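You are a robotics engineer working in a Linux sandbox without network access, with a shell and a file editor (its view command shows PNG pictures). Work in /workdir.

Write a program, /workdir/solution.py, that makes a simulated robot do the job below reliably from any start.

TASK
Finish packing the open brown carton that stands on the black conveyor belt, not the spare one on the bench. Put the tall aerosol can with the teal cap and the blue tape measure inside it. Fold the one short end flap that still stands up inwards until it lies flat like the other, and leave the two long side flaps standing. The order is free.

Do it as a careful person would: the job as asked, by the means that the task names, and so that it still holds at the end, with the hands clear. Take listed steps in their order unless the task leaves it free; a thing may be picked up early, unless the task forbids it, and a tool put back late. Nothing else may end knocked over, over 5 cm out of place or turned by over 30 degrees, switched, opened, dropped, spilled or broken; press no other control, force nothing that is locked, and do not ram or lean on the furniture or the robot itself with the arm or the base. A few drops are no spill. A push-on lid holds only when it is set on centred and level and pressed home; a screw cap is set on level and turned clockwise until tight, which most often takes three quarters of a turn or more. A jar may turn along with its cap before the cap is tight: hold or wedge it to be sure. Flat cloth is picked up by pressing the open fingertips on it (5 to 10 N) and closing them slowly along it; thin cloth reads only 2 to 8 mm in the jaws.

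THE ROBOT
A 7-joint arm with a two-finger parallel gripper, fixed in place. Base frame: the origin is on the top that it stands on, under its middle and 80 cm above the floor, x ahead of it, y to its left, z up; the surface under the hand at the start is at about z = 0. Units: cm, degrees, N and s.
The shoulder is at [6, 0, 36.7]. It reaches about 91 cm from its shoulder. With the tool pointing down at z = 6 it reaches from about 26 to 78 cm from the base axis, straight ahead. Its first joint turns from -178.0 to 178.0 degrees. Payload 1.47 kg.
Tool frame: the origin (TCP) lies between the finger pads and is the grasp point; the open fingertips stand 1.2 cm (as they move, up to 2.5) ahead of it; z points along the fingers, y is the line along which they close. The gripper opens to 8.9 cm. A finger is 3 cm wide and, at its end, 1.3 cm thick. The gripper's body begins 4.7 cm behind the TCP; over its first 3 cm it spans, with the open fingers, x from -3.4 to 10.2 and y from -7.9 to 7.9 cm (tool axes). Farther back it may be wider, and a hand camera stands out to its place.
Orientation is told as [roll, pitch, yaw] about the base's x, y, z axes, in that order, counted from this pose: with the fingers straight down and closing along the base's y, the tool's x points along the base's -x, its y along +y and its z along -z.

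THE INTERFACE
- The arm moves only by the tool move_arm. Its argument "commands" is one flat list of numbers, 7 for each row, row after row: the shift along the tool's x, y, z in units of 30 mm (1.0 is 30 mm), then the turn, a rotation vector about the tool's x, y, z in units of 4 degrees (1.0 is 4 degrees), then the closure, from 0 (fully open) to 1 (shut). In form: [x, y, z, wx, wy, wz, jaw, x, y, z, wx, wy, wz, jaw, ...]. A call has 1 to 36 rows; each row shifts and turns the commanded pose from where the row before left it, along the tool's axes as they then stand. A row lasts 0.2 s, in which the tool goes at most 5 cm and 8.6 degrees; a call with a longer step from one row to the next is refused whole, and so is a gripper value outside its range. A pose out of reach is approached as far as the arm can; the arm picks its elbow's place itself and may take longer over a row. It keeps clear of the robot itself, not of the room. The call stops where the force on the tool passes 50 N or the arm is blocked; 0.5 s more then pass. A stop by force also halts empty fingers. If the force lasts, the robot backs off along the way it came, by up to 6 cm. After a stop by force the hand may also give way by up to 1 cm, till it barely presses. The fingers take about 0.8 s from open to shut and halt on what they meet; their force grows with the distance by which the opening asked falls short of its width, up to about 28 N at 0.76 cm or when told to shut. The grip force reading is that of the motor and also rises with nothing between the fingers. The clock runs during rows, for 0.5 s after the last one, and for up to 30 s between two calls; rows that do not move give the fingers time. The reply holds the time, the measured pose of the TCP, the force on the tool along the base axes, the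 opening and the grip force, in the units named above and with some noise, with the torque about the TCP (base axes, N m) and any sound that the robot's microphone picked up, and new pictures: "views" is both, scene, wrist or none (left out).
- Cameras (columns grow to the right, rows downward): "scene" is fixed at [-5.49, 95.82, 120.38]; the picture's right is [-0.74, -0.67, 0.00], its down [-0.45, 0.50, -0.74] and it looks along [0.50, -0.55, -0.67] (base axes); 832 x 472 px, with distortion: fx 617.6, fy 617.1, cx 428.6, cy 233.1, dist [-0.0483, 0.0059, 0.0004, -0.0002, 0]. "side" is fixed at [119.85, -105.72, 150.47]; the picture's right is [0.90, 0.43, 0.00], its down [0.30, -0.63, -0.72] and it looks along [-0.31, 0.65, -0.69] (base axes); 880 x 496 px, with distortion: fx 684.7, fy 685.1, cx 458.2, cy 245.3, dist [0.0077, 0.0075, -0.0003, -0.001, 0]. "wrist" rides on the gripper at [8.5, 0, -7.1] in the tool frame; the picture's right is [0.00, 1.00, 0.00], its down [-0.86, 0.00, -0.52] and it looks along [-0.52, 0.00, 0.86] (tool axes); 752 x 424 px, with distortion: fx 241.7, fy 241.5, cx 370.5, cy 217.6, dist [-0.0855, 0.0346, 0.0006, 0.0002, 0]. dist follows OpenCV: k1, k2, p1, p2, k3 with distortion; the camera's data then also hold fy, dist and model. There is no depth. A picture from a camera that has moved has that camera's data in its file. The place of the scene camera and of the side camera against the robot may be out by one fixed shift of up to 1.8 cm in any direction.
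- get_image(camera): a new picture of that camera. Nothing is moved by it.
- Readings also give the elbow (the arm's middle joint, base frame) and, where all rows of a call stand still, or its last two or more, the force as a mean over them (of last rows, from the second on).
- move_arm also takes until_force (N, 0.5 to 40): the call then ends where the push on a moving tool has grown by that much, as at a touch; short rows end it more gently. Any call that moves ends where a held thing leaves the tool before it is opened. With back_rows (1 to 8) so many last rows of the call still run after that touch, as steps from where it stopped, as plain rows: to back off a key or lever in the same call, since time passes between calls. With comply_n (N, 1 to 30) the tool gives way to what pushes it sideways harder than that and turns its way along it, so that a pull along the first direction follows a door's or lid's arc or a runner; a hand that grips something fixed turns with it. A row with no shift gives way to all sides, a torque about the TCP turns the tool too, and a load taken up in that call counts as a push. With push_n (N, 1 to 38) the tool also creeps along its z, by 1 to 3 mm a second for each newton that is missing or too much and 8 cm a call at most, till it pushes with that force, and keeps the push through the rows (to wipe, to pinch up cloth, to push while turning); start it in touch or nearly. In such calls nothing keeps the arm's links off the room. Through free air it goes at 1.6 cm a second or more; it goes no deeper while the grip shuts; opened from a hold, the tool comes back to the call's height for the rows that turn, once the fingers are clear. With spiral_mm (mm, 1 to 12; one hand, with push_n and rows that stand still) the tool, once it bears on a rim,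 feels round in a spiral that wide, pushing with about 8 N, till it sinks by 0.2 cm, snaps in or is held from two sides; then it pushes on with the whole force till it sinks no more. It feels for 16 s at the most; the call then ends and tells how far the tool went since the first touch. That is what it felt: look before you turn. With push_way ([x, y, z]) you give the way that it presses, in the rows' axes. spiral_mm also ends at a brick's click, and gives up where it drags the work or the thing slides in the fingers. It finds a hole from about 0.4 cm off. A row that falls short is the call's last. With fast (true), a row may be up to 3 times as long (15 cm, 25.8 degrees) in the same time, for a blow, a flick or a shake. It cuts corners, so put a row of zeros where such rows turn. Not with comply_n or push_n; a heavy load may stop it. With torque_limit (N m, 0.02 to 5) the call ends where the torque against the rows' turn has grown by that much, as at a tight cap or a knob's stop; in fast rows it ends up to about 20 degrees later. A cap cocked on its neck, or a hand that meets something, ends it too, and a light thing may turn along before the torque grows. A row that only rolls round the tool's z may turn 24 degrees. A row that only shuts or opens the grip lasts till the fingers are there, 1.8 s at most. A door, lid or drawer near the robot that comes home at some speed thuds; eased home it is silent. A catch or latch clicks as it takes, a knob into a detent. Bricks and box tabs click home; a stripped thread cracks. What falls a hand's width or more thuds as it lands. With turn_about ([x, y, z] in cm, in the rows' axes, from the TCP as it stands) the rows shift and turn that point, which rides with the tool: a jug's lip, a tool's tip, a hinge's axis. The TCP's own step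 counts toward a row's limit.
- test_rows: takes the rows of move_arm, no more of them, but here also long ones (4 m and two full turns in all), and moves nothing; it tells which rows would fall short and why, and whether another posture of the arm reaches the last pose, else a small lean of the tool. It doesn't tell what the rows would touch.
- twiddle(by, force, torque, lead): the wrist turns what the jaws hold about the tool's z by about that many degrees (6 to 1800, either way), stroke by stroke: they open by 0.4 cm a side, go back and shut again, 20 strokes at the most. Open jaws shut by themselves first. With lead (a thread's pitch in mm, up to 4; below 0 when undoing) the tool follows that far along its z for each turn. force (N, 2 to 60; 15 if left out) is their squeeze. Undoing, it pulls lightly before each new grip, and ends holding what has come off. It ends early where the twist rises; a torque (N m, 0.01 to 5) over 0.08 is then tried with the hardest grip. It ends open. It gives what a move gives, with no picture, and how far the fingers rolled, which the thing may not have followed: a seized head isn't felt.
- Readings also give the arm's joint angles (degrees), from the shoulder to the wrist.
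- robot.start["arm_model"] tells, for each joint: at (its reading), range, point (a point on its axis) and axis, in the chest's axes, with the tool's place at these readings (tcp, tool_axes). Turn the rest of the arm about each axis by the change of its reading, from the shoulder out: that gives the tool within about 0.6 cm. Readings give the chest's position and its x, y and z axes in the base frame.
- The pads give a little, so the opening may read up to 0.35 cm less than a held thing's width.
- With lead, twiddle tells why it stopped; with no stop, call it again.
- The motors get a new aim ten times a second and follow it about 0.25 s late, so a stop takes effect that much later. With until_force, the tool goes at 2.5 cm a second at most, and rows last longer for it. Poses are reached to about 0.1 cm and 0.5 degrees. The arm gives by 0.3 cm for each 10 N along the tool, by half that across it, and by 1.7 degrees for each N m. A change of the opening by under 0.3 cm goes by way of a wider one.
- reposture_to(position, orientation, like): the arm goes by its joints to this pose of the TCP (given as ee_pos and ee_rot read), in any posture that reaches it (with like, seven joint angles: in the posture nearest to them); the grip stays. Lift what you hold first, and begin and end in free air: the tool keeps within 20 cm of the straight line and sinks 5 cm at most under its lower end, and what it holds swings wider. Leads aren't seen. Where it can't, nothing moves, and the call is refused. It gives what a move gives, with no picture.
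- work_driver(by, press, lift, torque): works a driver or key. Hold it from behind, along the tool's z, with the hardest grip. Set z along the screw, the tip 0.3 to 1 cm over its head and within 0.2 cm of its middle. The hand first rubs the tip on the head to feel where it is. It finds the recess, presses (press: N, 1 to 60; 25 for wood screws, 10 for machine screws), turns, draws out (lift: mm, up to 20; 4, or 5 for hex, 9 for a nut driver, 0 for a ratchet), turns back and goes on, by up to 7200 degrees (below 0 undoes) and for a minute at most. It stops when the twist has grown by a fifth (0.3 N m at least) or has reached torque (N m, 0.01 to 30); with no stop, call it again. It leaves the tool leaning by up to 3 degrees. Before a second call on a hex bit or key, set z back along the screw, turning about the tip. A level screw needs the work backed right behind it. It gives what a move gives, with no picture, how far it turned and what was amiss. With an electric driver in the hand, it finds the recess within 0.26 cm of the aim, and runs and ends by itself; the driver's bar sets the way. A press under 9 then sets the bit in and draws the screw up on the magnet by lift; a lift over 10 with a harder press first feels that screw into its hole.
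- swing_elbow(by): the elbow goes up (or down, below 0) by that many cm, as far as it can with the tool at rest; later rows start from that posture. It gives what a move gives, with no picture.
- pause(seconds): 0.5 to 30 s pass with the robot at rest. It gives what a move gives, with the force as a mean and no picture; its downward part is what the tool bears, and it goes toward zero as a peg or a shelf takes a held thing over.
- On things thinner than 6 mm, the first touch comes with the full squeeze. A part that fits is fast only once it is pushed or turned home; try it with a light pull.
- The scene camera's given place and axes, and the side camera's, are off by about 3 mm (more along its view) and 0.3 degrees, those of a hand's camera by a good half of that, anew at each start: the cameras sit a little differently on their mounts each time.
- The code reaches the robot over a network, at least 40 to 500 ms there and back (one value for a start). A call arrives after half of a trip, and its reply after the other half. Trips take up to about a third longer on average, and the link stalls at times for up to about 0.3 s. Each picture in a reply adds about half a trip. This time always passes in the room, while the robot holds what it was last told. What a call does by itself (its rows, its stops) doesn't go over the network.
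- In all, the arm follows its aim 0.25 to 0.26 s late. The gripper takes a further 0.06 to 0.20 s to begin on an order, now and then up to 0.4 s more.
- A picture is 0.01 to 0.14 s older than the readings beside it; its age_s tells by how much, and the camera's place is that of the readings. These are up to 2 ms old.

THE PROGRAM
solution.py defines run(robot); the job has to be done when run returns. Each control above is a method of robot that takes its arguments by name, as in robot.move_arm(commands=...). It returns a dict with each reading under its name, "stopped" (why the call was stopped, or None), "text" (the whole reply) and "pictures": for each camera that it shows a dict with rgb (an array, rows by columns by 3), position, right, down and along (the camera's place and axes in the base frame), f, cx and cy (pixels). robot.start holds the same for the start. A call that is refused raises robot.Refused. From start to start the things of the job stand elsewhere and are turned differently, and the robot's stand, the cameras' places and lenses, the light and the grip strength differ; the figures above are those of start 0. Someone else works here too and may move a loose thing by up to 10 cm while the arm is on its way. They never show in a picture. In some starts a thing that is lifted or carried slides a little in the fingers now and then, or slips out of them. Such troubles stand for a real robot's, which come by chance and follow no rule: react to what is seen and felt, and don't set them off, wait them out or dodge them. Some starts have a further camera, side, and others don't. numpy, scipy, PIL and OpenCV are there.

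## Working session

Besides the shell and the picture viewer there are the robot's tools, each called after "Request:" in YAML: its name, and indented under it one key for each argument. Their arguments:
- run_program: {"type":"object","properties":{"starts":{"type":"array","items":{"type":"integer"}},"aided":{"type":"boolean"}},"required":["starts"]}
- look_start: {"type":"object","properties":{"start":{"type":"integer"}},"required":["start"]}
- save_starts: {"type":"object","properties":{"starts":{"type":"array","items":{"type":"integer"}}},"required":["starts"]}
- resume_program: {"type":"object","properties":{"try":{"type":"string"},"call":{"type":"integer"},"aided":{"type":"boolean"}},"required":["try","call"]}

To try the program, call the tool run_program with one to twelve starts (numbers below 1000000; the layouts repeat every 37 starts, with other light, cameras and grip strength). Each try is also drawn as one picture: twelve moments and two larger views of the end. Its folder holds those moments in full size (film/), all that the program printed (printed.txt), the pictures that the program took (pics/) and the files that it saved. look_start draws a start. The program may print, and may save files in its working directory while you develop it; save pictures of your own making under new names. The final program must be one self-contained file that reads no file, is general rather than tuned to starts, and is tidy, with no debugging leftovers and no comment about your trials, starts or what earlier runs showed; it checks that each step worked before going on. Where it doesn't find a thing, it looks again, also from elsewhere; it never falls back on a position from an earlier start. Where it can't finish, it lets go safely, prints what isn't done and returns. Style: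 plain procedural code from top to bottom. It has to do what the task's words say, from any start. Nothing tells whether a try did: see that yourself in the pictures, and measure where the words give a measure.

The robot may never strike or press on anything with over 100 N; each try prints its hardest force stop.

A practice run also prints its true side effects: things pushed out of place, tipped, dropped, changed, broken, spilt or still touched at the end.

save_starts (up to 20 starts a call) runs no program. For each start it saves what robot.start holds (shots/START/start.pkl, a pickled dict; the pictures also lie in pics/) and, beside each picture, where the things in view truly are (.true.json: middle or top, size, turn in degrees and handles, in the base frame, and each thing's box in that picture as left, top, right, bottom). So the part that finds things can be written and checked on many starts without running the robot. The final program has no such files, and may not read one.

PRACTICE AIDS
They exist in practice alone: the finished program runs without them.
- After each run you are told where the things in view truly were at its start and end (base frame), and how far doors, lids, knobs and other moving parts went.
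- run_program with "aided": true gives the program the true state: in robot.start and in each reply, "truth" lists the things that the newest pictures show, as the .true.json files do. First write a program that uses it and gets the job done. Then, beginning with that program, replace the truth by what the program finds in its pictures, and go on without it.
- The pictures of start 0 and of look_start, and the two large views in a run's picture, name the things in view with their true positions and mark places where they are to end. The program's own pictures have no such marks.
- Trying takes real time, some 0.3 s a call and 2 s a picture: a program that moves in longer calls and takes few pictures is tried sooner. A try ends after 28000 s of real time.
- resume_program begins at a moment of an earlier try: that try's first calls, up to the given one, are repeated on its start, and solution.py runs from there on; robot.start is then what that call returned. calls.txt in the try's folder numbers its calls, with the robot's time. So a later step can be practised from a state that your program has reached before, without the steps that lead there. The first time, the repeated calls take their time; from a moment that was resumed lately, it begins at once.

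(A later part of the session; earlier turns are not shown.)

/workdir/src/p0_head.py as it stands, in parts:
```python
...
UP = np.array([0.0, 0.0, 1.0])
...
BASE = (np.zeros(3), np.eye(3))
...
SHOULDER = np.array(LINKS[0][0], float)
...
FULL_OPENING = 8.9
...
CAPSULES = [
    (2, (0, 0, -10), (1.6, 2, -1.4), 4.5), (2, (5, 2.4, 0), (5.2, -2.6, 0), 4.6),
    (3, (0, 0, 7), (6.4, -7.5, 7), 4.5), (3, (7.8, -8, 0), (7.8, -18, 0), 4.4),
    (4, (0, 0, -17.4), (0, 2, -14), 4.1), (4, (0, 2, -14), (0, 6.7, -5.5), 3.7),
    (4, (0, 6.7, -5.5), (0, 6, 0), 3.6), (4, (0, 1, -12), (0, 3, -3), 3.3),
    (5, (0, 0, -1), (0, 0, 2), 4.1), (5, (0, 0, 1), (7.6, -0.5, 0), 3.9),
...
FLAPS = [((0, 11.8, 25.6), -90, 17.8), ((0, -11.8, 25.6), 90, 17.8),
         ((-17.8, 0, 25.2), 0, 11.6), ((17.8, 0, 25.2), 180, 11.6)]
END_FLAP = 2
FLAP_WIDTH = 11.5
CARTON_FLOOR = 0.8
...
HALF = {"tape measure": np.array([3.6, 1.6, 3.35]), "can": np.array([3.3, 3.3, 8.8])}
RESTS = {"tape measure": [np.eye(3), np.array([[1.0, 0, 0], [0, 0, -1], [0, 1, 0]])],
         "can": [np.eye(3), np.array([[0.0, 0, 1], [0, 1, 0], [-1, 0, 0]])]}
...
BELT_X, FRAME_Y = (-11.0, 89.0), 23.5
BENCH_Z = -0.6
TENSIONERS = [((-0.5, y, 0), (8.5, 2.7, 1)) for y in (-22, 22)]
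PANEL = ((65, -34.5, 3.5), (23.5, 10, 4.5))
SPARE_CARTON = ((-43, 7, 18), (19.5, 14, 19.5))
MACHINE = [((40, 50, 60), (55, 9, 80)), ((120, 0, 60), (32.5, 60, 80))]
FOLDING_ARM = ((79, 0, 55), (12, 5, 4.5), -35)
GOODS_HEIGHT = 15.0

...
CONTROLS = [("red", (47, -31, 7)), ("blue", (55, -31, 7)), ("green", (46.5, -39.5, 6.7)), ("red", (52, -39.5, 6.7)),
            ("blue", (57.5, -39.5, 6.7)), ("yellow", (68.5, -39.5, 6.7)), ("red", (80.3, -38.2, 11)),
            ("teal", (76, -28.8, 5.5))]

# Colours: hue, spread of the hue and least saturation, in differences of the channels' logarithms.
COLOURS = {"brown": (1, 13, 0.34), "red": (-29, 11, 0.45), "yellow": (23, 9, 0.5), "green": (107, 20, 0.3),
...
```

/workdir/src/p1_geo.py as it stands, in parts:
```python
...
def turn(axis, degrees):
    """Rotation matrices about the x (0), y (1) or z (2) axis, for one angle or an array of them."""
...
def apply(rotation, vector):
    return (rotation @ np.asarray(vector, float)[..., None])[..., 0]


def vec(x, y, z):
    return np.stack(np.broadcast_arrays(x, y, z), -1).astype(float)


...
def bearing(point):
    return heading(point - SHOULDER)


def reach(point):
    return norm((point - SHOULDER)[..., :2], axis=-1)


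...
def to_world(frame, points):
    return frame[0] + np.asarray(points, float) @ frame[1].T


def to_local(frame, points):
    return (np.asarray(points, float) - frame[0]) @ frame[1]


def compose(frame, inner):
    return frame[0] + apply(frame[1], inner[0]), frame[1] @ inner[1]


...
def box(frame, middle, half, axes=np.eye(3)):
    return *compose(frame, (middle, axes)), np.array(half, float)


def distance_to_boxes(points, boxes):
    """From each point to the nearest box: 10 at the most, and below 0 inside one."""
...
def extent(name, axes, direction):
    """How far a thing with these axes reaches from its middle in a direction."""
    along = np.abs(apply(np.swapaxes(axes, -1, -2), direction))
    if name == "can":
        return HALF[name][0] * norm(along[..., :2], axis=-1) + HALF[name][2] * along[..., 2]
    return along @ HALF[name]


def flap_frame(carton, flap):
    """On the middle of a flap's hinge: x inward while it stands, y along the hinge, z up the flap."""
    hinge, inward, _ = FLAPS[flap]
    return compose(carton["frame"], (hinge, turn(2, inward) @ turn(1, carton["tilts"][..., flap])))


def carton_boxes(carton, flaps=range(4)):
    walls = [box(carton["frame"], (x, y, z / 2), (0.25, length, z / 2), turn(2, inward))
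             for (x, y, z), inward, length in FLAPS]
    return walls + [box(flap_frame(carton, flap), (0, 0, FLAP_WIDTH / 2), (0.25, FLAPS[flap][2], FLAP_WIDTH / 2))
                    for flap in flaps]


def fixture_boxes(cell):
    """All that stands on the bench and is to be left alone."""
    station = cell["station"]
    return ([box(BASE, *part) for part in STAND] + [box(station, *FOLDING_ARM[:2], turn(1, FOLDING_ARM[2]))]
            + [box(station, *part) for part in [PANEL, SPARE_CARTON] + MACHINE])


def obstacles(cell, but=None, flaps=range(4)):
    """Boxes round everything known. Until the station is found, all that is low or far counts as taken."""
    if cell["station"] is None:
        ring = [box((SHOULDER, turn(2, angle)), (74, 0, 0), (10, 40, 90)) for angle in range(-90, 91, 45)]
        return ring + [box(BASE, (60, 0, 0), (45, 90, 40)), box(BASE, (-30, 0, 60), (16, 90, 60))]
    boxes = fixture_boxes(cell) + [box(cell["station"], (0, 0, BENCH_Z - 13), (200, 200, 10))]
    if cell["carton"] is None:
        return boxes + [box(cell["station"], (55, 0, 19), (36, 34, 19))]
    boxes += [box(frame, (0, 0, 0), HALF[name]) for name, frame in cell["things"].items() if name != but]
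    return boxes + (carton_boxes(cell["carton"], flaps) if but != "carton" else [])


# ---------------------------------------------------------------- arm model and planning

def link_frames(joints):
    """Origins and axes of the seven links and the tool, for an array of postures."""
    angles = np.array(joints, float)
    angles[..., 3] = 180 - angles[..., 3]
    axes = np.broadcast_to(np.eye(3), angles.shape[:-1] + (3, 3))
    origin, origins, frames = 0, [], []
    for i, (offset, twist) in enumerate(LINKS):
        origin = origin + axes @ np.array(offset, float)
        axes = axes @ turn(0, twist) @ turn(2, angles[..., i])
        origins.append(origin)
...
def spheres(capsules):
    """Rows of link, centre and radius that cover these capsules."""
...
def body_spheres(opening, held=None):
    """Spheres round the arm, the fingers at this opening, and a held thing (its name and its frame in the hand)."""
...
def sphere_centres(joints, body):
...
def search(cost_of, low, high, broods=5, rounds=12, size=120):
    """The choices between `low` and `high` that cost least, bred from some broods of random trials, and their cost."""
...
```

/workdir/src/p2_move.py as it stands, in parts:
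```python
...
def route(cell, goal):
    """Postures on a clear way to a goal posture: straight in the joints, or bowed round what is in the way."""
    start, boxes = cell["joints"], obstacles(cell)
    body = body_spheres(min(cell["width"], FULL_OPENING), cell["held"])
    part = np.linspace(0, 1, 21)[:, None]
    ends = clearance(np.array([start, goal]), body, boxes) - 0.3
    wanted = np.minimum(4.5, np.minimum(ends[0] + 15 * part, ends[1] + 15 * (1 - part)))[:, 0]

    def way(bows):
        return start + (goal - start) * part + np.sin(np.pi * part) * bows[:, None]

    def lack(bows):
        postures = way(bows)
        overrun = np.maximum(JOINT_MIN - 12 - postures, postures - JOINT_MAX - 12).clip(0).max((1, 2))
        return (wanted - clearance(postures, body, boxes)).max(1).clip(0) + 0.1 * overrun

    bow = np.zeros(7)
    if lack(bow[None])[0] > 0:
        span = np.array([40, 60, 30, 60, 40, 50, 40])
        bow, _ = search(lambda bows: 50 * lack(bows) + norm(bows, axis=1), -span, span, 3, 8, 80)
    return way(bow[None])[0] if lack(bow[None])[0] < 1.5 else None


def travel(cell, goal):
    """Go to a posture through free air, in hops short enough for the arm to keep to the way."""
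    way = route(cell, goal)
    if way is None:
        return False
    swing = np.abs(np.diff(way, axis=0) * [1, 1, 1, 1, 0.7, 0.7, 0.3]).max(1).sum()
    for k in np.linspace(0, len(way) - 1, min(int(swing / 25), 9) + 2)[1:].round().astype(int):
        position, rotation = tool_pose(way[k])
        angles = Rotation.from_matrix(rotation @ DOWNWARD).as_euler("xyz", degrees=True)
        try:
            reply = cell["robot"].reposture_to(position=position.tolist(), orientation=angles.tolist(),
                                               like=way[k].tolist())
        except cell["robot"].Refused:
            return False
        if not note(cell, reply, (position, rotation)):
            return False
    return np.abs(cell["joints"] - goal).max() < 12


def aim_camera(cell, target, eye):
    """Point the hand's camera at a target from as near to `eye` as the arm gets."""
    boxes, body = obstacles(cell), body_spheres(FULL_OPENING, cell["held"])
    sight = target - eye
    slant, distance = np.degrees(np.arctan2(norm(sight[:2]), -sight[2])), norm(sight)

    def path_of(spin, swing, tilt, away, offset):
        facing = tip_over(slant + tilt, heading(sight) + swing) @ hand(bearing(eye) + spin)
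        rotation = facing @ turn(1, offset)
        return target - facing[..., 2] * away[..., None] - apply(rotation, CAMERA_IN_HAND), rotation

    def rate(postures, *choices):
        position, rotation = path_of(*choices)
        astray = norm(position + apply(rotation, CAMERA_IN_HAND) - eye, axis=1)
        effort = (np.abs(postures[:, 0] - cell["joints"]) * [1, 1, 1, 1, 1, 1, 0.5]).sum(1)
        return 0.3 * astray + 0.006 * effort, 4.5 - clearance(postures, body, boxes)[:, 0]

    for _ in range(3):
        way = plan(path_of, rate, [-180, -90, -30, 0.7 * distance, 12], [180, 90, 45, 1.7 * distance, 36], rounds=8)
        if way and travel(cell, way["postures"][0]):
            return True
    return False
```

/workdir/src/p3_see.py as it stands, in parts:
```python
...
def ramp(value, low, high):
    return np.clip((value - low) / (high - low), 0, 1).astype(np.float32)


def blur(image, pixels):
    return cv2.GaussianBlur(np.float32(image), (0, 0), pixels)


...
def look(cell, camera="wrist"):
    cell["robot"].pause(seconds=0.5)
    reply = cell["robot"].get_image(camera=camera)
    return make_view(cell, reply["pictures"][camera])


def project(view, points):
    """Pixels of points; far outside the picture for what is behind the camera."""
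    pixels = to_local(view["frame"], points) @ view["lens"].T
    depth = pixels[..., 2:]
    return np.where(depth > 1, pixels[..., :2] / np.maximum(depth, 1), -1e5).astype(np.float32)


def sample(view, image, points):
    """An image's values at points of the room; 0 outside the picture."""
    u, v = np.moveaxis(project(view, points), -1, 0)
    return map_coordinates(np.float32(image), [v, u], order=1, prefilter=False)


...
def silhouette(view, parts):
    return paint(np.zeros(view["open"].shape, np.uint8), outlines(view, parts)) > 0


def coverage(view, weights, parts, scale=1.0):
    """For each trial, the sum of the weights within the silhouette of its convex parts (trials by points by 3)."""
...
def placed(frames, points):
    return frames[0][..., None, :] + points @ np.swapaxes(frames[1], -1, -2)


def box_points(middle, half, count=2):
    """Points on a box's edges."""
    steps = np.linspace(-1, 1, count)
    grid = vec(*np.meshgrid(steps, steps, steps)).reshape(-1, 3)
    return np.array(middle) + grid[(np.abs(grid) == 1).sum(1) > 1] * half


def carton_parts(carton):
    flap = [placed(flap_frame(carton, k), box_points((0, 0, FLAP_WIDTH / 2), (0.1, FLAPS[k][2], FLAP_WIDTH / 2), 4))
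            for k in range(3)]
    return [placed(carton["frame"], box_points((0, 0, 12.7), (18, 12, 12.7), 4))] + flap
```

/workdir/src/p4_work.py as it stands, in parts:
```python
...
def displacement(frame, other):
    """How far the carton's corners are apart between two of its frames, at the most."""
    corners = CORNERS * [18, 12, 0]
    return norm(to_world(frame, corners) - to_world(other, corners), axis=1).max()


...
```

```bash
cd /workdir; python - <<'E'
s=open('/workdir/src/p0_head.py').read()
s=s.replace("FOLDING_ARM = ((79, 0, 55), (12, 5, 4.5), -35)\nGOODS_HEIGHT = 15.0","FOLDING_ARM = ((79.7, 0, 57), (14, 4, 3.1), -39)\nGOODS_HEIGHT = 18.0")
s=s.replace("BENCH_Z = -0.6\n","BENCH_Z, BENCH_FRONT = -0.6, -71.0\n")
s=s.replace("# Colours:",'''# The grid of 1 cm cells over the bench, in the base frame, on which loose goods are mapped.
GRID_CORNER, GRID_SIZE = np.array([-70, -110, 1]), (190, 220, 30)

# Colours:''')
open('/workdir/src/p0_head.py','w').write(s)

s=open('/workdir/src/p1_geo.py').read()
a=s.index('def obstacles('); b=s.index('# ---------------------------------------------------------------- arm model')
s=s[:a]+'''def obstacles(cell, but=None, flaps=range(4)):
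    """Boxes round all that is known, leaving out one thing."""
    boxes = [box(frame, (0, 0, 0), HALF[name]) for name, frame in cell["things"].items() if name != but]
    return boxes + fixture_boxes(cell) + carton_boxes(cell["carton"], flaps)


def keep_out(cell):
    """Boxes that the arm keeps out of on its way. What is low or far counts as taken until it has been seen."""
    if cell["station"] is None:
        ring = [box((SHOULDER, turn(2, angle)), (74, 0, 0), (10, 40, 90)) for angle in range(-90, 91, 45)]
        return ring + [box(BASE, (60, 0, 0), (45, 90, 40)), box(BASE, (-30, 0, 60), (16, 90, 60))]
    goods = box(cell["station"], (0, 0, BENCH_Z), (200, 200, GOODS_HEIGHT))
    if cell["carton"] is None:
        return fixture_boxes(cell) + [goods, box(cell["station"], (50, 0, 19), (40, 34, 19))]
    return obstacles(cell, but=cell["held"] and cell["held"][0]) + [goods]


def distance_to_goods(cell, points):
    """From each point to the nearest cell of the grid that has not been seen to be free."""
    return map_coordinates(cell["room"], np.moveaxis(points - GRID_CORNER, -1, 0), order=1, mode="nearest")


'''+s[b:]
s=s.replace('''def flap_frame(''','''def flat_frame(x, y, z, yaw):
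    return vec(x, y, z), turn(2, yaw)


def flap_frame(''') if 0 else s
open('/workdir/src/p1_geo.py','w').write(s)

s=open('/workdir/src/p2_move.py').read()
s=s.replace('start, boxes = cell["joints"], obstacles(cell)','start, boxes = cell["joints"], keep_out(cell)')
s=s.replace('boxes, body = obstacles(cell), body_spheres(FULL_OPENING, cell["held"])','boxes, body = keep_out(cell), body_spheres(FULL_OPENING, cell["held"])')
s=s.replace('''    return np.abs(cell["joints"] - goal).max() < 12
''','''    body = spheres(CAPSULES[2:])
    return norm(sphere_centres(cell["joints"], body) - sphere_centres(goal, body), axis=1).max() < 5
''')
open('/workdir/src/p2_move.py','w').write(s)

s=open('/workdir/src/p3_see.py').read()
s=s.replace('''def project(''','''def look_from(cell, target, eyes):
    """The hand's views of a target from those of the eyes that the arm gets near."""
    return [look(cell) for eye in eyes if aim_camera(cell, target, eye)]


def look_from_afar(cell):
    return [look(cell, camera) for camera in cell["robot"].start["pictures"] if camera != "wrist"]


def project(''')
s=s[:s.index('\n\ndef carton_parts')]
open('/workdir/src/p3_see.py','w').write(s)
E
cat > src/p3b_find.py <<'E'


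# ---------------------------------------------------------------- finding the station and the carton

def panel_match(view, frames, spread):
    """How many of the panel's controls show their colour where these frames of the station put them."""
    spots = placed(frames, np.array([spot for _, spot in CONTROLS]))
    patch = np.ones((2 * spread + 1,) * 2, np.uint8)
    maps = {colour: blur(cv2.dilate(view[colour], patch), 2) for colour in dict(CONTROLS)}
    return sum(sample(view, maps[colour], spots[..., k, :]) for k, (colour, _) in enumerate(CONTROLS))


def spot_station(view):
    """The best match of the panel in a view, trying each red spot as each red control, and the station's frame."""
    spots = cv2.connectedComponentsWithStats(np.uint8(view["red"] > 0.5))[3][1:]
    rays = np.c_[spots, np.ones(len(spots))] @ (view["frame"][1] @ np.linalg.inv(view["lens"])).T
    rays, eye = rays[rays[:, 2] < -0.3], view["frame"][0]
    if not len(rays):
        return 0, None
    axes = turn(2, np.arange(0, 360, 2))
    origins = np.array([(eye + rays * (spot[2] - eye[2]) / rays[:, 2:])[:, None] - apply(axes, spot)
                        for colour, spot in CONTROLS if colour == "red"])
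    match = panel_match(view, (origins, axes), 3)
    best = np.unravel_index(match.argmax(), match.shape)
    return match.max(), (origins[best], axes[best[2]])


def fit_station(views, station):
    """The belt's top is at 0 where the robot stands on it; else the bench's is."""
    base, middle = to_local(station, (0, 0, 0)), np.array(PANEL[0]) * [1, 1, 0]
    height = 0 if BELT_X[0] < base[0] and abs(base[1]) < FRAME_Y else -BENCH_Z
    x, y, _ = to_world(station, middle)

    def frames(dx, dy, spin):
        axes = turn(2, spin) @ station[1]
        return vec(x + dx, y + dy, height) - apply(axes, middle), axes

    best, _ = search(lambda trials: -sum(panel_match(view, frames(*trials.T), 0) for view in views), [-4] * 3, [4] * 3)
    return frames(*best)


def find_station(cell):
    """Look for the control panel from afar, then all round with the hand's camera, and measure it from close by."""
    views = look_from_afar(cell) + [look(cell)]
    for azimuth in (None, 45, -45, 0, 80, -80, 20, -20):
        if azimuth is not None:
            facing = SHOULDER * [1, 1, 0], turn(2, azimuth)
            views = look_from(cell, to_world(facing, (70, 0, 0)), [to_world(facing, (38, 0, 70))])
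        match, station = max(map(spot_station, views), key=lambda found: found[0], default=(0, None))
        if match > 4.5:
            cell["station"] = station
            close = look_from(cell, to_world(station, PANEL[0]), to_world(station, [(45, -45, 50), (30, -22, 60)]))
            station = fit_station(close, station) if close else station
            if any(panel_match(view, station, 2) > 4.5 for view in close):
                cell["station"] = station
                return True
            cell["station"] = None
    return False


def carton_parts(carton):
    flaps = [placed(flap_frame(carton, k), box_points((0, 0, FLAP_WIDTH / 2), (0.1, FLAPS[k][2], FLAP_WIDTH / 2), 4))
             for k in range(3)]
    return [placed(carton["frame"], box_points((0, 0, 12.7), (18, 12, 12.7), 4))] + flaps


def displacement(frame, other):
    """How far the carton's corners are apart between two of its frames, at the most."""
    corners = box_points((0, 0, 0), (18, 12, 0))
    return norm(to_world(frame, corners) - to_world(other, corners), axis=1).max()


def edge_strength(view, carton, flap):
    """How sharp an edge the picture has along the free edge of a flap, from 0 to 1."""
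    along = np.linspace(-0.85, 0.85, 24) * FLAPS[flap][2]
    points = placed(flap_frame(carton, flap), vec(0, along, FLAP_WIDTH))
    run = project(view, points[..., 13:14, :]) - project(view, points[..., 10:11, :])
    run /= norm(run, axis=-1, keepdims=True) + 1e-6
    down, right = (sample(view, slope, points) for slope in view["slopes"])
    return ramp(np.abs(right * run[..., 1] - down * run[..., 0]), 0, 0.1).mean(-1)


def fit_carton(cell, views, guess, spans, scale=0.5):
    """How well the carton's outline and edges fit the views (up to 1), and the carton that fits best.

    It is looked for within spans of a guess: its shift, its turn, the tilt of the side flaps and of the end flap.
    """
    origin, axes = guess["frame"]
    weights = []
    for view in views:
        spare = silhouette(view, [to_world(cell["station"], box_points(*SPARE_CARTON, 6))])
        area = max((silhouette(view, carton_parts(guess)) & view["open"]).sum(), 5000)
        weights.append(np.minimum(2 * view["brown"] - 1, np.where(spare, 0.2, 1)) * view["open"] / area)

    def carton_at(dx, dy, spin, left, right, end):
        tilts = guess["tilts"] + np.stack([left, right, end, 0 * end], -1)
        return {"frame": (origin + vec(dx, dy, 0), turn(2, spin) @ axes), "tilts": tilts}

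    def cost_of(trials):
        carton = carton_at(*trials.T)
        parts = carton_parts(carton)
        outline = np.mean([coverage(view, weight, parts, scale) for view, weight in zip(views, weights)], 0)
        edges = np.mean([edge_strength(view, carton, flap) for view in views for flap in range(4)], 0)
        return 1e-5 * (trials[:, 3:5] ** 2).sum(1) - 0.8 * outline - 0.2 * edges

    span = np.array(spans)[[0, 0, 1, 2, 2, 3]]
    best, cost = search(cost_of, -span, span, 4, 12, 70)
    return -cost, carton_at(*best)


def measure_carton(cell, views, guesses):
    """Fit the carton from the best of some guesses: its place, then the tilt of its end flap, then all together."""
    fits = [fit_carton(cell, views, guess, (11, 25, 8, 0)) for guess in guesses]
    carton = max(fits, key=lambda fit: fit[0])[1]
    carton["tilts"][END_FLAP] = 35
    carton = fit_carton(cell, views, carton, (0, 0, 0, 90))[1]
    return fit_carton(cell, views, carton, (1.5, 3, 10, 5), 1.0)


def find_carton(cell):
    """Measure the carton from three sides. Where it is not known or not there, first search the whole belt."""
    station, carton, views = cell["station"], cell["carton"], []
    for attempt in range(3):
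        guesses = [carton]
        if carton is None or attempt:
            middle = compose(station, ((45, 0, 0), np.eye(3)))
            views += look_from_afar(cell) + look_from(cell, middle[0], [to_world(middle, (-20, -10 * attempt, 72))])
            carton = {"frame": middle, "tilts": np.array([0.0, 0, 0, 90])}
            carton = fit_carton(cell, views, carton, (35, 180, 0, 0), 0.25)[1]
            guesses = [carton, dict(carton, frame=compose(carton["frame"], (np.zeros(3), turn(2, 180))))]
        frame = carton["frame"]
        side = min((-32, 32), key=lambda y: abs(reach(to_world(frame, (0, y, 0))) - 40))
        views = look_from(cell, to_world(frame, (0, 0, 22)), to_world(frame, [(0, side, 62), (17, 0, 68), (-19, 0, 68)]))
        fit, carton = measure_carton(cell, views, guesses) if len(views) > 1 else (0, carton)
        if fit > 0.6:
            cell["carton"] = carton
            return True
    return False


def carton_stays(cell, posture):
    """Go to a posture over the carton and see that it is where it was; in doubt, measure it anew."""
    known = cell["carton"]
    if not travel(cell, posture):
        return False
    views = [look(cell)]
    near, far = (fit_carton(cell, views, known, spans)[0] for spans in ((0.6, 1, 3, 3), (11, 20, 0, 0)))
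    if near > max(far - 0.01, 0.4):
        return True
    return find_carton(cell) and displacement(known["frame"], cell["carton"]["frame"]) < 1 and travel(cell, posture)
E
cat > src/p3c_things.py <<'E'


# ---------------------------------------------------------------- finding the things to pack

def stands_on_end(name, axes):
    return name == "can" and abs(axes[2, 2]) > 0.7


def is_inside(cell, name):
    return name in cell["things"] and all(np.abs(to_local(cell["carton"]["frame"], cell["things"][name][0])) < (18, 12, 17))


def thing_parts(name, frames, eye):
    """Convex parts of a thing in these frames, each with the cue that marks it in a picture. The main part is first."""
    angles = np.radians(np.arange(0, 360, 22.5))
    cos, sin = np.cos(angles), np.sin(angles)
    if name == "can":
        rims = [vec(3.3 * cos, 3.3 * sin, z) for z in (8.8, 0.3, -8.8)]
        return {"teal": placed(frames, np.vstack(rims[:2])), "odd": placed(frames, np.vstack(rims[1:]))}
    case = [vec(3.4 * cos, y, np.where(sin < -0.1, -3.35, 3.3 * sin)) for y in (-1.5, 1.5)]
    side = np.sign(((eye - frames[0]) * frames[1][..., 1]).sum(-1))[..., None]
    return {"dark": placed(frames, np.vstack(case)), "blue": placed(frames, vec(2.6 * cos, 1.55 * side, 2.6 * sin))}


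def cues(view, region):
    """Maps of what marks the things, set against the ground that fills most of a region of the picture."""
    ground = region if region.any() else ~region
    darker = np.median(view["light"][ground]) - view["light"]
    bluer = np.median(view["tint"].real[ground]) - view["tint"].real
    dark = np.maximum(ramp(darker, 0.3, 0.75) * (1 - view["brown"]), ramp(bluer, 0.25, 0.55)) * (1 - view["teal"])
    return {"dark": dark, "odd": np.maximum(dark, ramp(-darker, 0.1, 0.4)), "teal": view["teal"], "blue": view["blue"]}


def likeness(views, marks, name, frame):
    """How much more a thing's outline is filled with its cue than what lies round it. The tape measure must show blue."""
    filled, blue = [], []
    for view, mark in zip(views, marks):
        cue, points = next(iter(thing_parts(name, frame, view["frame"][0]).items()))
        inner, outer = (silhouette(view, [points + (points - points.mean(0)) * more]) for more in (0, 0.7))
        inside, around = inner & view["open"], outer & ~inner & view["open"]
        if inside.sum() > 0.6 * inner.sum() and around.any():
            filled.append(mark[cue][inside].mean() - mark[cue][around].mean())
            blue.append(mark["blue"][inside].mean())
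    if not filled:
        return 0.0
    return np.mean(filled) * (1 if name == "can" else ramp(np.mean(blue), 0, 0.04))


def fit_thing(views, name, guesses, shift, spin, rise=0.0):
    """The likeness and frame of a thing where it fits the views best, within these spans of the guessed frames."""
    around = box_points(guesses[0][0], HALF[name].max() + 3 + np.array([shift, shift, -3]))
    regions = [silhouette(view, [around]) & view["open"] for view in views]
    marks = [cues(view, region) for view, region in zip(views, regions)]
    weights = []
    for view, region, mark in zip(views, regions, marks):
        rim = (blur(view["light"], 2.5) - view["light"]).clip(-0.25, 0.25) * (1 - view["brown"])
        votes = {"teal": mark["teal"] - 0.5, "odd": 0.2 * (mark["odd"] - 0.4),
                 "dark": 0.6 * (mark["dark"] - 0.5) + 4 * rim, "blue": blur(mark["blue"], 1) - 0.3}
        weights.append({cue: vote * region * norm(view["frame"][0] - guesses[0][0]) ** 2 for cue, vote in votes.items()})
    fits = []
    for origin, axes in guesses:
        def frames(dx, dy, dz, yaw):
            return origin + vec(dx, dy, dz), turn(2, yaw) @ axes

        def cost_of(trials):
            return -sum(coverage(view, weight[cue], [points]) for view, weight in zip(views, weights)
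                        for cue, points in thing_parts(name, frames(*trials.T), view["frame"][0]).items())

        span = np.array([shift, shift, rise, 0 if stands_on_end(name, axes) else spin])
        best, cost = search(cost_of, -span, span, 3 + int(shift), 12, 60)
        fits.append((cost, frames(*best)))
    frame = min(fits, key=lambda fit: fit[0])[1]
    return likeness(views, marks, name, frame), frame


def rests_at(name, spot):
    """Frames of a thing that stands or lies at a spot on the ground."""
    return [(spot + extent(name, axes, UP) * UP, axes) for axes in RESTS[name]]


def spot_thing(cell, views, name):
    """Spots on the bench and the belt where the views hint at a thing, the likeliest first."""
    station = cell["station"]
    ground = to_world(station, vec(*np.meshgrid(np.arange(-60, BELT_X[1]), np.arange(BENCH_FRONT - 3, FRAME_Y)), BENCH_Z))
    strip = to_world(station, box_points((20, -55, 0), (60, 15, 0), 9))
    marks = [cues(view, silhouette(view, [strip]) & view["open"]) for view in views]
    clear = [view["open"] * (1 - view["brown"]) for view in views]

    def seen(cue, height):
        points = ground + height * UP
        votes = sum(sample(view, mark[cue] * part, points) for view, mark, part in zip(views, marks, clear))
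        return votes / np.maximum(sum(sample(view, part, points) for view, part in zip(views, clear)), 1.5)

    if name == "can":
        score = np.maximum(blur(seen("teal", 13), 2), 0.7 * blur(seen("teal", 3.3), 2))
    else:
        dark, blue = seen("dark", 3), blur(seen("blue", 3), 2)
        score = ((blur(dark, 1.5) - blur(dark, 5)).clip(0) + 0.3 * np.minimum(blue, 0.4)) * ramp(blue, 0, 0.03)
    score *= (distance_to_boxes(ground, [box(station, *PANEL)]) > 1) & (reach(ground) < 100)
    peaks = (score == cv2.dilate(score, np.ones((13, 13), np.uint8))) & (score > 0.08)
    return list(ground[peaks][np.argsort(-score[peaks])][:4])


def map_goods(cell, views, name):
    """Mark as free those cells round a thing through which the views show plain ground."""
    frame = cell["things"][name]
    index = np.clip(np.int32(frame[0] - GRID_CORNER), 0, np.array(GRID_SIZE) - 1)
    patch = tuple(slice(max(i - 24, 0), min(i + 25, size)) for i, size in zip(index[:2], GRID_SIZE))
    cells = np.moveaxis(np.mgrid[patch + (slice(0, GRID_SIZE[2]),)], 0, -1) + GRID_CORNER
    plain = 0
    for view in views:
        own = silhouette(view, [to_world(frame, box_points((0, 0, 0), HALF[name] + 0.3))])
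        ground = silhouette(view, [box_points(frame[0], (10, 10, 0))]) & ~own
        brighter = view["light"] - np.median(view["light"][ground if ground.any() else ~ground])
        busy = (brighter > 0.25) | (np.abs(view["tint"]) > 0.3) | (blur(np.hypot(*view["slopes"]), 1.5) > 0.05)
        busy = cv2.morphologyEx(np.uint8(busy & ~own), cv2.MORPH_CLOSE, np.ones((11, 11), np.uint8))
        plain = plain + sample(view, view["open"] & (busy == 0), cells)
    cell["free"][patch] = plain > 0.7
    cell["free"][..., int(GOODS_HEIGHT):] = True
    cell["room"] = distance_transform_edt(cell["free"]) - 0.5


def find_at(cell, name, spot):
    """Look at a spot from three sides for a thing, and map the goods round it."""
    for _ in range(2):
        target = spot + HALF[name][2] * UP
        eyes = to_world((target, turn(2, bearing(spot))), [(0, -18, 32), (0, 18, 32), (-20, 0, 32)])
        views = look_from(cell, target, eyes)
        like, frame = fit_thing(views, name, rests_at(name, spot), 10, 180, 1.5) if len(views) > 1 else (0, None)
        if like < 0.35:
            return False
        if norm((frame[0] - spot)[:2]) < 6:
            break
        spot = np.append(frame[0][:2], spot[2])
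    cell["things"][name] = fit_thing(views, name, [frame], 1, 180, 0.5)[1]
    map_goods(cell, views, name)
    return True


def find_inside(cell, name):
    """Look for a thing through the carton's opening."""
    frame = cell["carton"]["frame"]
    opening = to_world(frame, box_points((-5.7, 0, 25.2), (11, 10.8, 0), 4))
    views = look_from(cell, to_world(frame, (-3, 0, 0)), to_world(frame, [(-11, 0, 54), (-2, 0, 54)]))
    for view in views:
        view["open"] &= silhouette(view, [opening])
    if views:
        like, found = fit_thing(views, name, rests_at(name, to_world(frame, (0, 0, CARTON_FLOOR))), 17, 180)
        if like > 0.2:
            cell["things"][name] = found
    return bool(views) and like > 0.2


def find_thing(cell, name):
    """Look where the thing was last, in the carton if it has been handled, and then all over the bench and the belt."""
    station, inside = cell["station"], is_inside(cell, name)
    last = cell["things"].pop(name, None)
    if last and not inside and find_at(cell, name, np.append(last[0][:2], station[0][2] + BENCH_Z)):
        return True
    if last and find_inside(cell, name):
        return True
    for targets in ([(-15, -55), (35, -55)], [(-25, -20), (15, -15), (55, -15), (60, -50), (10, -45)]):
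        views = look_from_afar(cell)
        for target in to_world(station, vec(*np.transpose(targets), 0)):
            views += look_from(cell, target, [target + turn(2, bearing(target)) @ [50 - min(reach(target), 80), 0, 110] / 2])
        if any(find_at(cell, name, spot) for spot in spot_thing(cell, views, name)):
            return True
    return False


def thing_stays(cell, name):
    """See from where the hand is that a thing is still in its place, and note its place more exactly."""
    known = cell["things"][name]
    like, frame = fit_thing([look(cell)], name, [known], 4, 20)
    if like < 0.3 or norm(frame[0] - known[0]) > 1.5:
        return False
    cell["things"][name] = frame
    return True
E
grep -h "F \[" runs/010_start{10,20,23,2}/log.txt | head -30; grep -n "slide_carton\|plan_sliding" runs/010_start23/log.txt
```

```text
   ! t 123.6 stopped in row 13: the held thing left the to at [32.51, -43.15, 20.31] aim [ 32.4 -43.3  20.9] F [0.0, -1.4, 0.5] w 0.02 []
   ! t 233.2 stopped in row 18: the force on the tool chan at [54.85, -3.86, 18.99] aim [54.9 -3.8 18.3] F [-0.3, -0.7, -2.0] w 6.45 []
   ! t 68.9  at [52.66, 27.22, 35.75] aim [52.  27.3 35.2] F [5.7, -1.7, 4.4] w 0.36 []
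   ! t 206.7 stopped in row 13: the force on the tool chan at [52.35, 50.22, 6.79] aim [52.3 50.2  5.8] F [0.4, 0.7, -2.4] w 3.21 []
   ! t 266.6 stopped in row 12: the force on the tool chan at [67.74, -12.22, 15.02] aim [ 67.8 -12.2  13.8] F [-0.5, -0.3, -2.6] w 6.62 []
   ! t 328.8 stopped in row 11: the force on the tool chan at [47.75, 41.23, 15.59] aim [47.8 41.2 14.4] F [-0.3, 1.2, -2.5] w 6.62 []
   ! t 140.5 stopped in row 12: the force on the tool chan at [44.34, 34.85, 7.23] aim [44.4 34.8  6.1] F [0.0, 1.2, -2.5] w 3.19 []
   ! t 196.4 stopped in row 12: the force on the tool chan at [67.76, -12.36, 14.46] aim [ 67.8 -12.3  13.2] F [-0.6, 0.4, -1.5] w 6.51 []
   ! t 254.7 stopped in row 11: the force on the tool chan at [39.77, 41.75, 15.06] aim [39.8 41.8 13.7] F [0.7, 0.3, -2.4] w 6.55 []
   ! t 299.1  at [37.06, 42.72, 28.04] aim [37.  42.8 27.9] F [0.2, -0.8, 2.2] w 0.0 ['heard: thud']
   ! t 336.7 stopped in row 6: the force on the tool chang at [29.68, 29.79, 34.57] aim [45.  38.9 34.5] F [2.4, 1.9, 0.8] w 0.37 []
   ! t 125.6 stopped in row 13: the force on the tool chan at [43.23, 41.96, 6.4] aim [43.2 42.   5.3] F [-0.1, 0.9, -1.7] w 3.21 []
   ! t 132.6  at [42.24, 41.24, 47.2] aim [42.5 41.2 47.1] F [0.4, -0.5, 0.6] w 4.64 ['heard: thud']
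   ! t 181.0 stopped in row 12: the force on the tool chan at [67.86, -12.15, 14.26] aim [ 67.8 -12.1  13. ] F [0.0, 0.4, -2.4] w 6.55 []
   ! t 237.0 stopped in row 11: the force on the tool chan at [49.89, 36.1, 15.25] aim [49.9 36.1 13.9] F [-0.8, 0.1, -1.4] w 6.65 []
   ! t 278.5  at [50.07, 38.55, 28.12] aim [50.  38.5 28.1] F [-0.5, 0.0, 2.5] w 0.0 ['heard: thud']
7:plan_sliding [0] -> None 2.4s
8:plan_sliding [1] -> ('cost 5.7', array([  8.6,   1.7,  -0.8, -26.3, -30. ,  -4.3,   0.5])) 3.6s
9:plan_sliding [2] -> ('cost 4.9', array([ -6. ,   1.5,   0.4,  26.7, -30.6,  -8.9,  24.9])) 5.8s
12:slide_carton [] -> True 80.7s
50:plan_sliding [0] -> None 3.6s
51:plan_sliding [1] -> ('cost 0.1', array([ 13.7,   2.7,  -0.3, -23.4,  30.4,   7.9, -26.6])) 2.2s
61:plan_sliding [0] -> None 2.5s
62:plan_sliding [1] -> ('cost -0.4', array([ 15.8,   3.2,  -1. , -25.2,  30.4,   7.9, -26.6])) 2.4s
66:slide_carton [] -> True 44.8s
67:plan_sliding [0] -> None 2.7s
68:plan_sliding [1] -> ('cost -0.6', array([ 15.8,   3.2,  -0.6, -19.1,  27.8,   6.8, -25.3])) 2.6s
71:slide_carton [] -> True 56.8s
```

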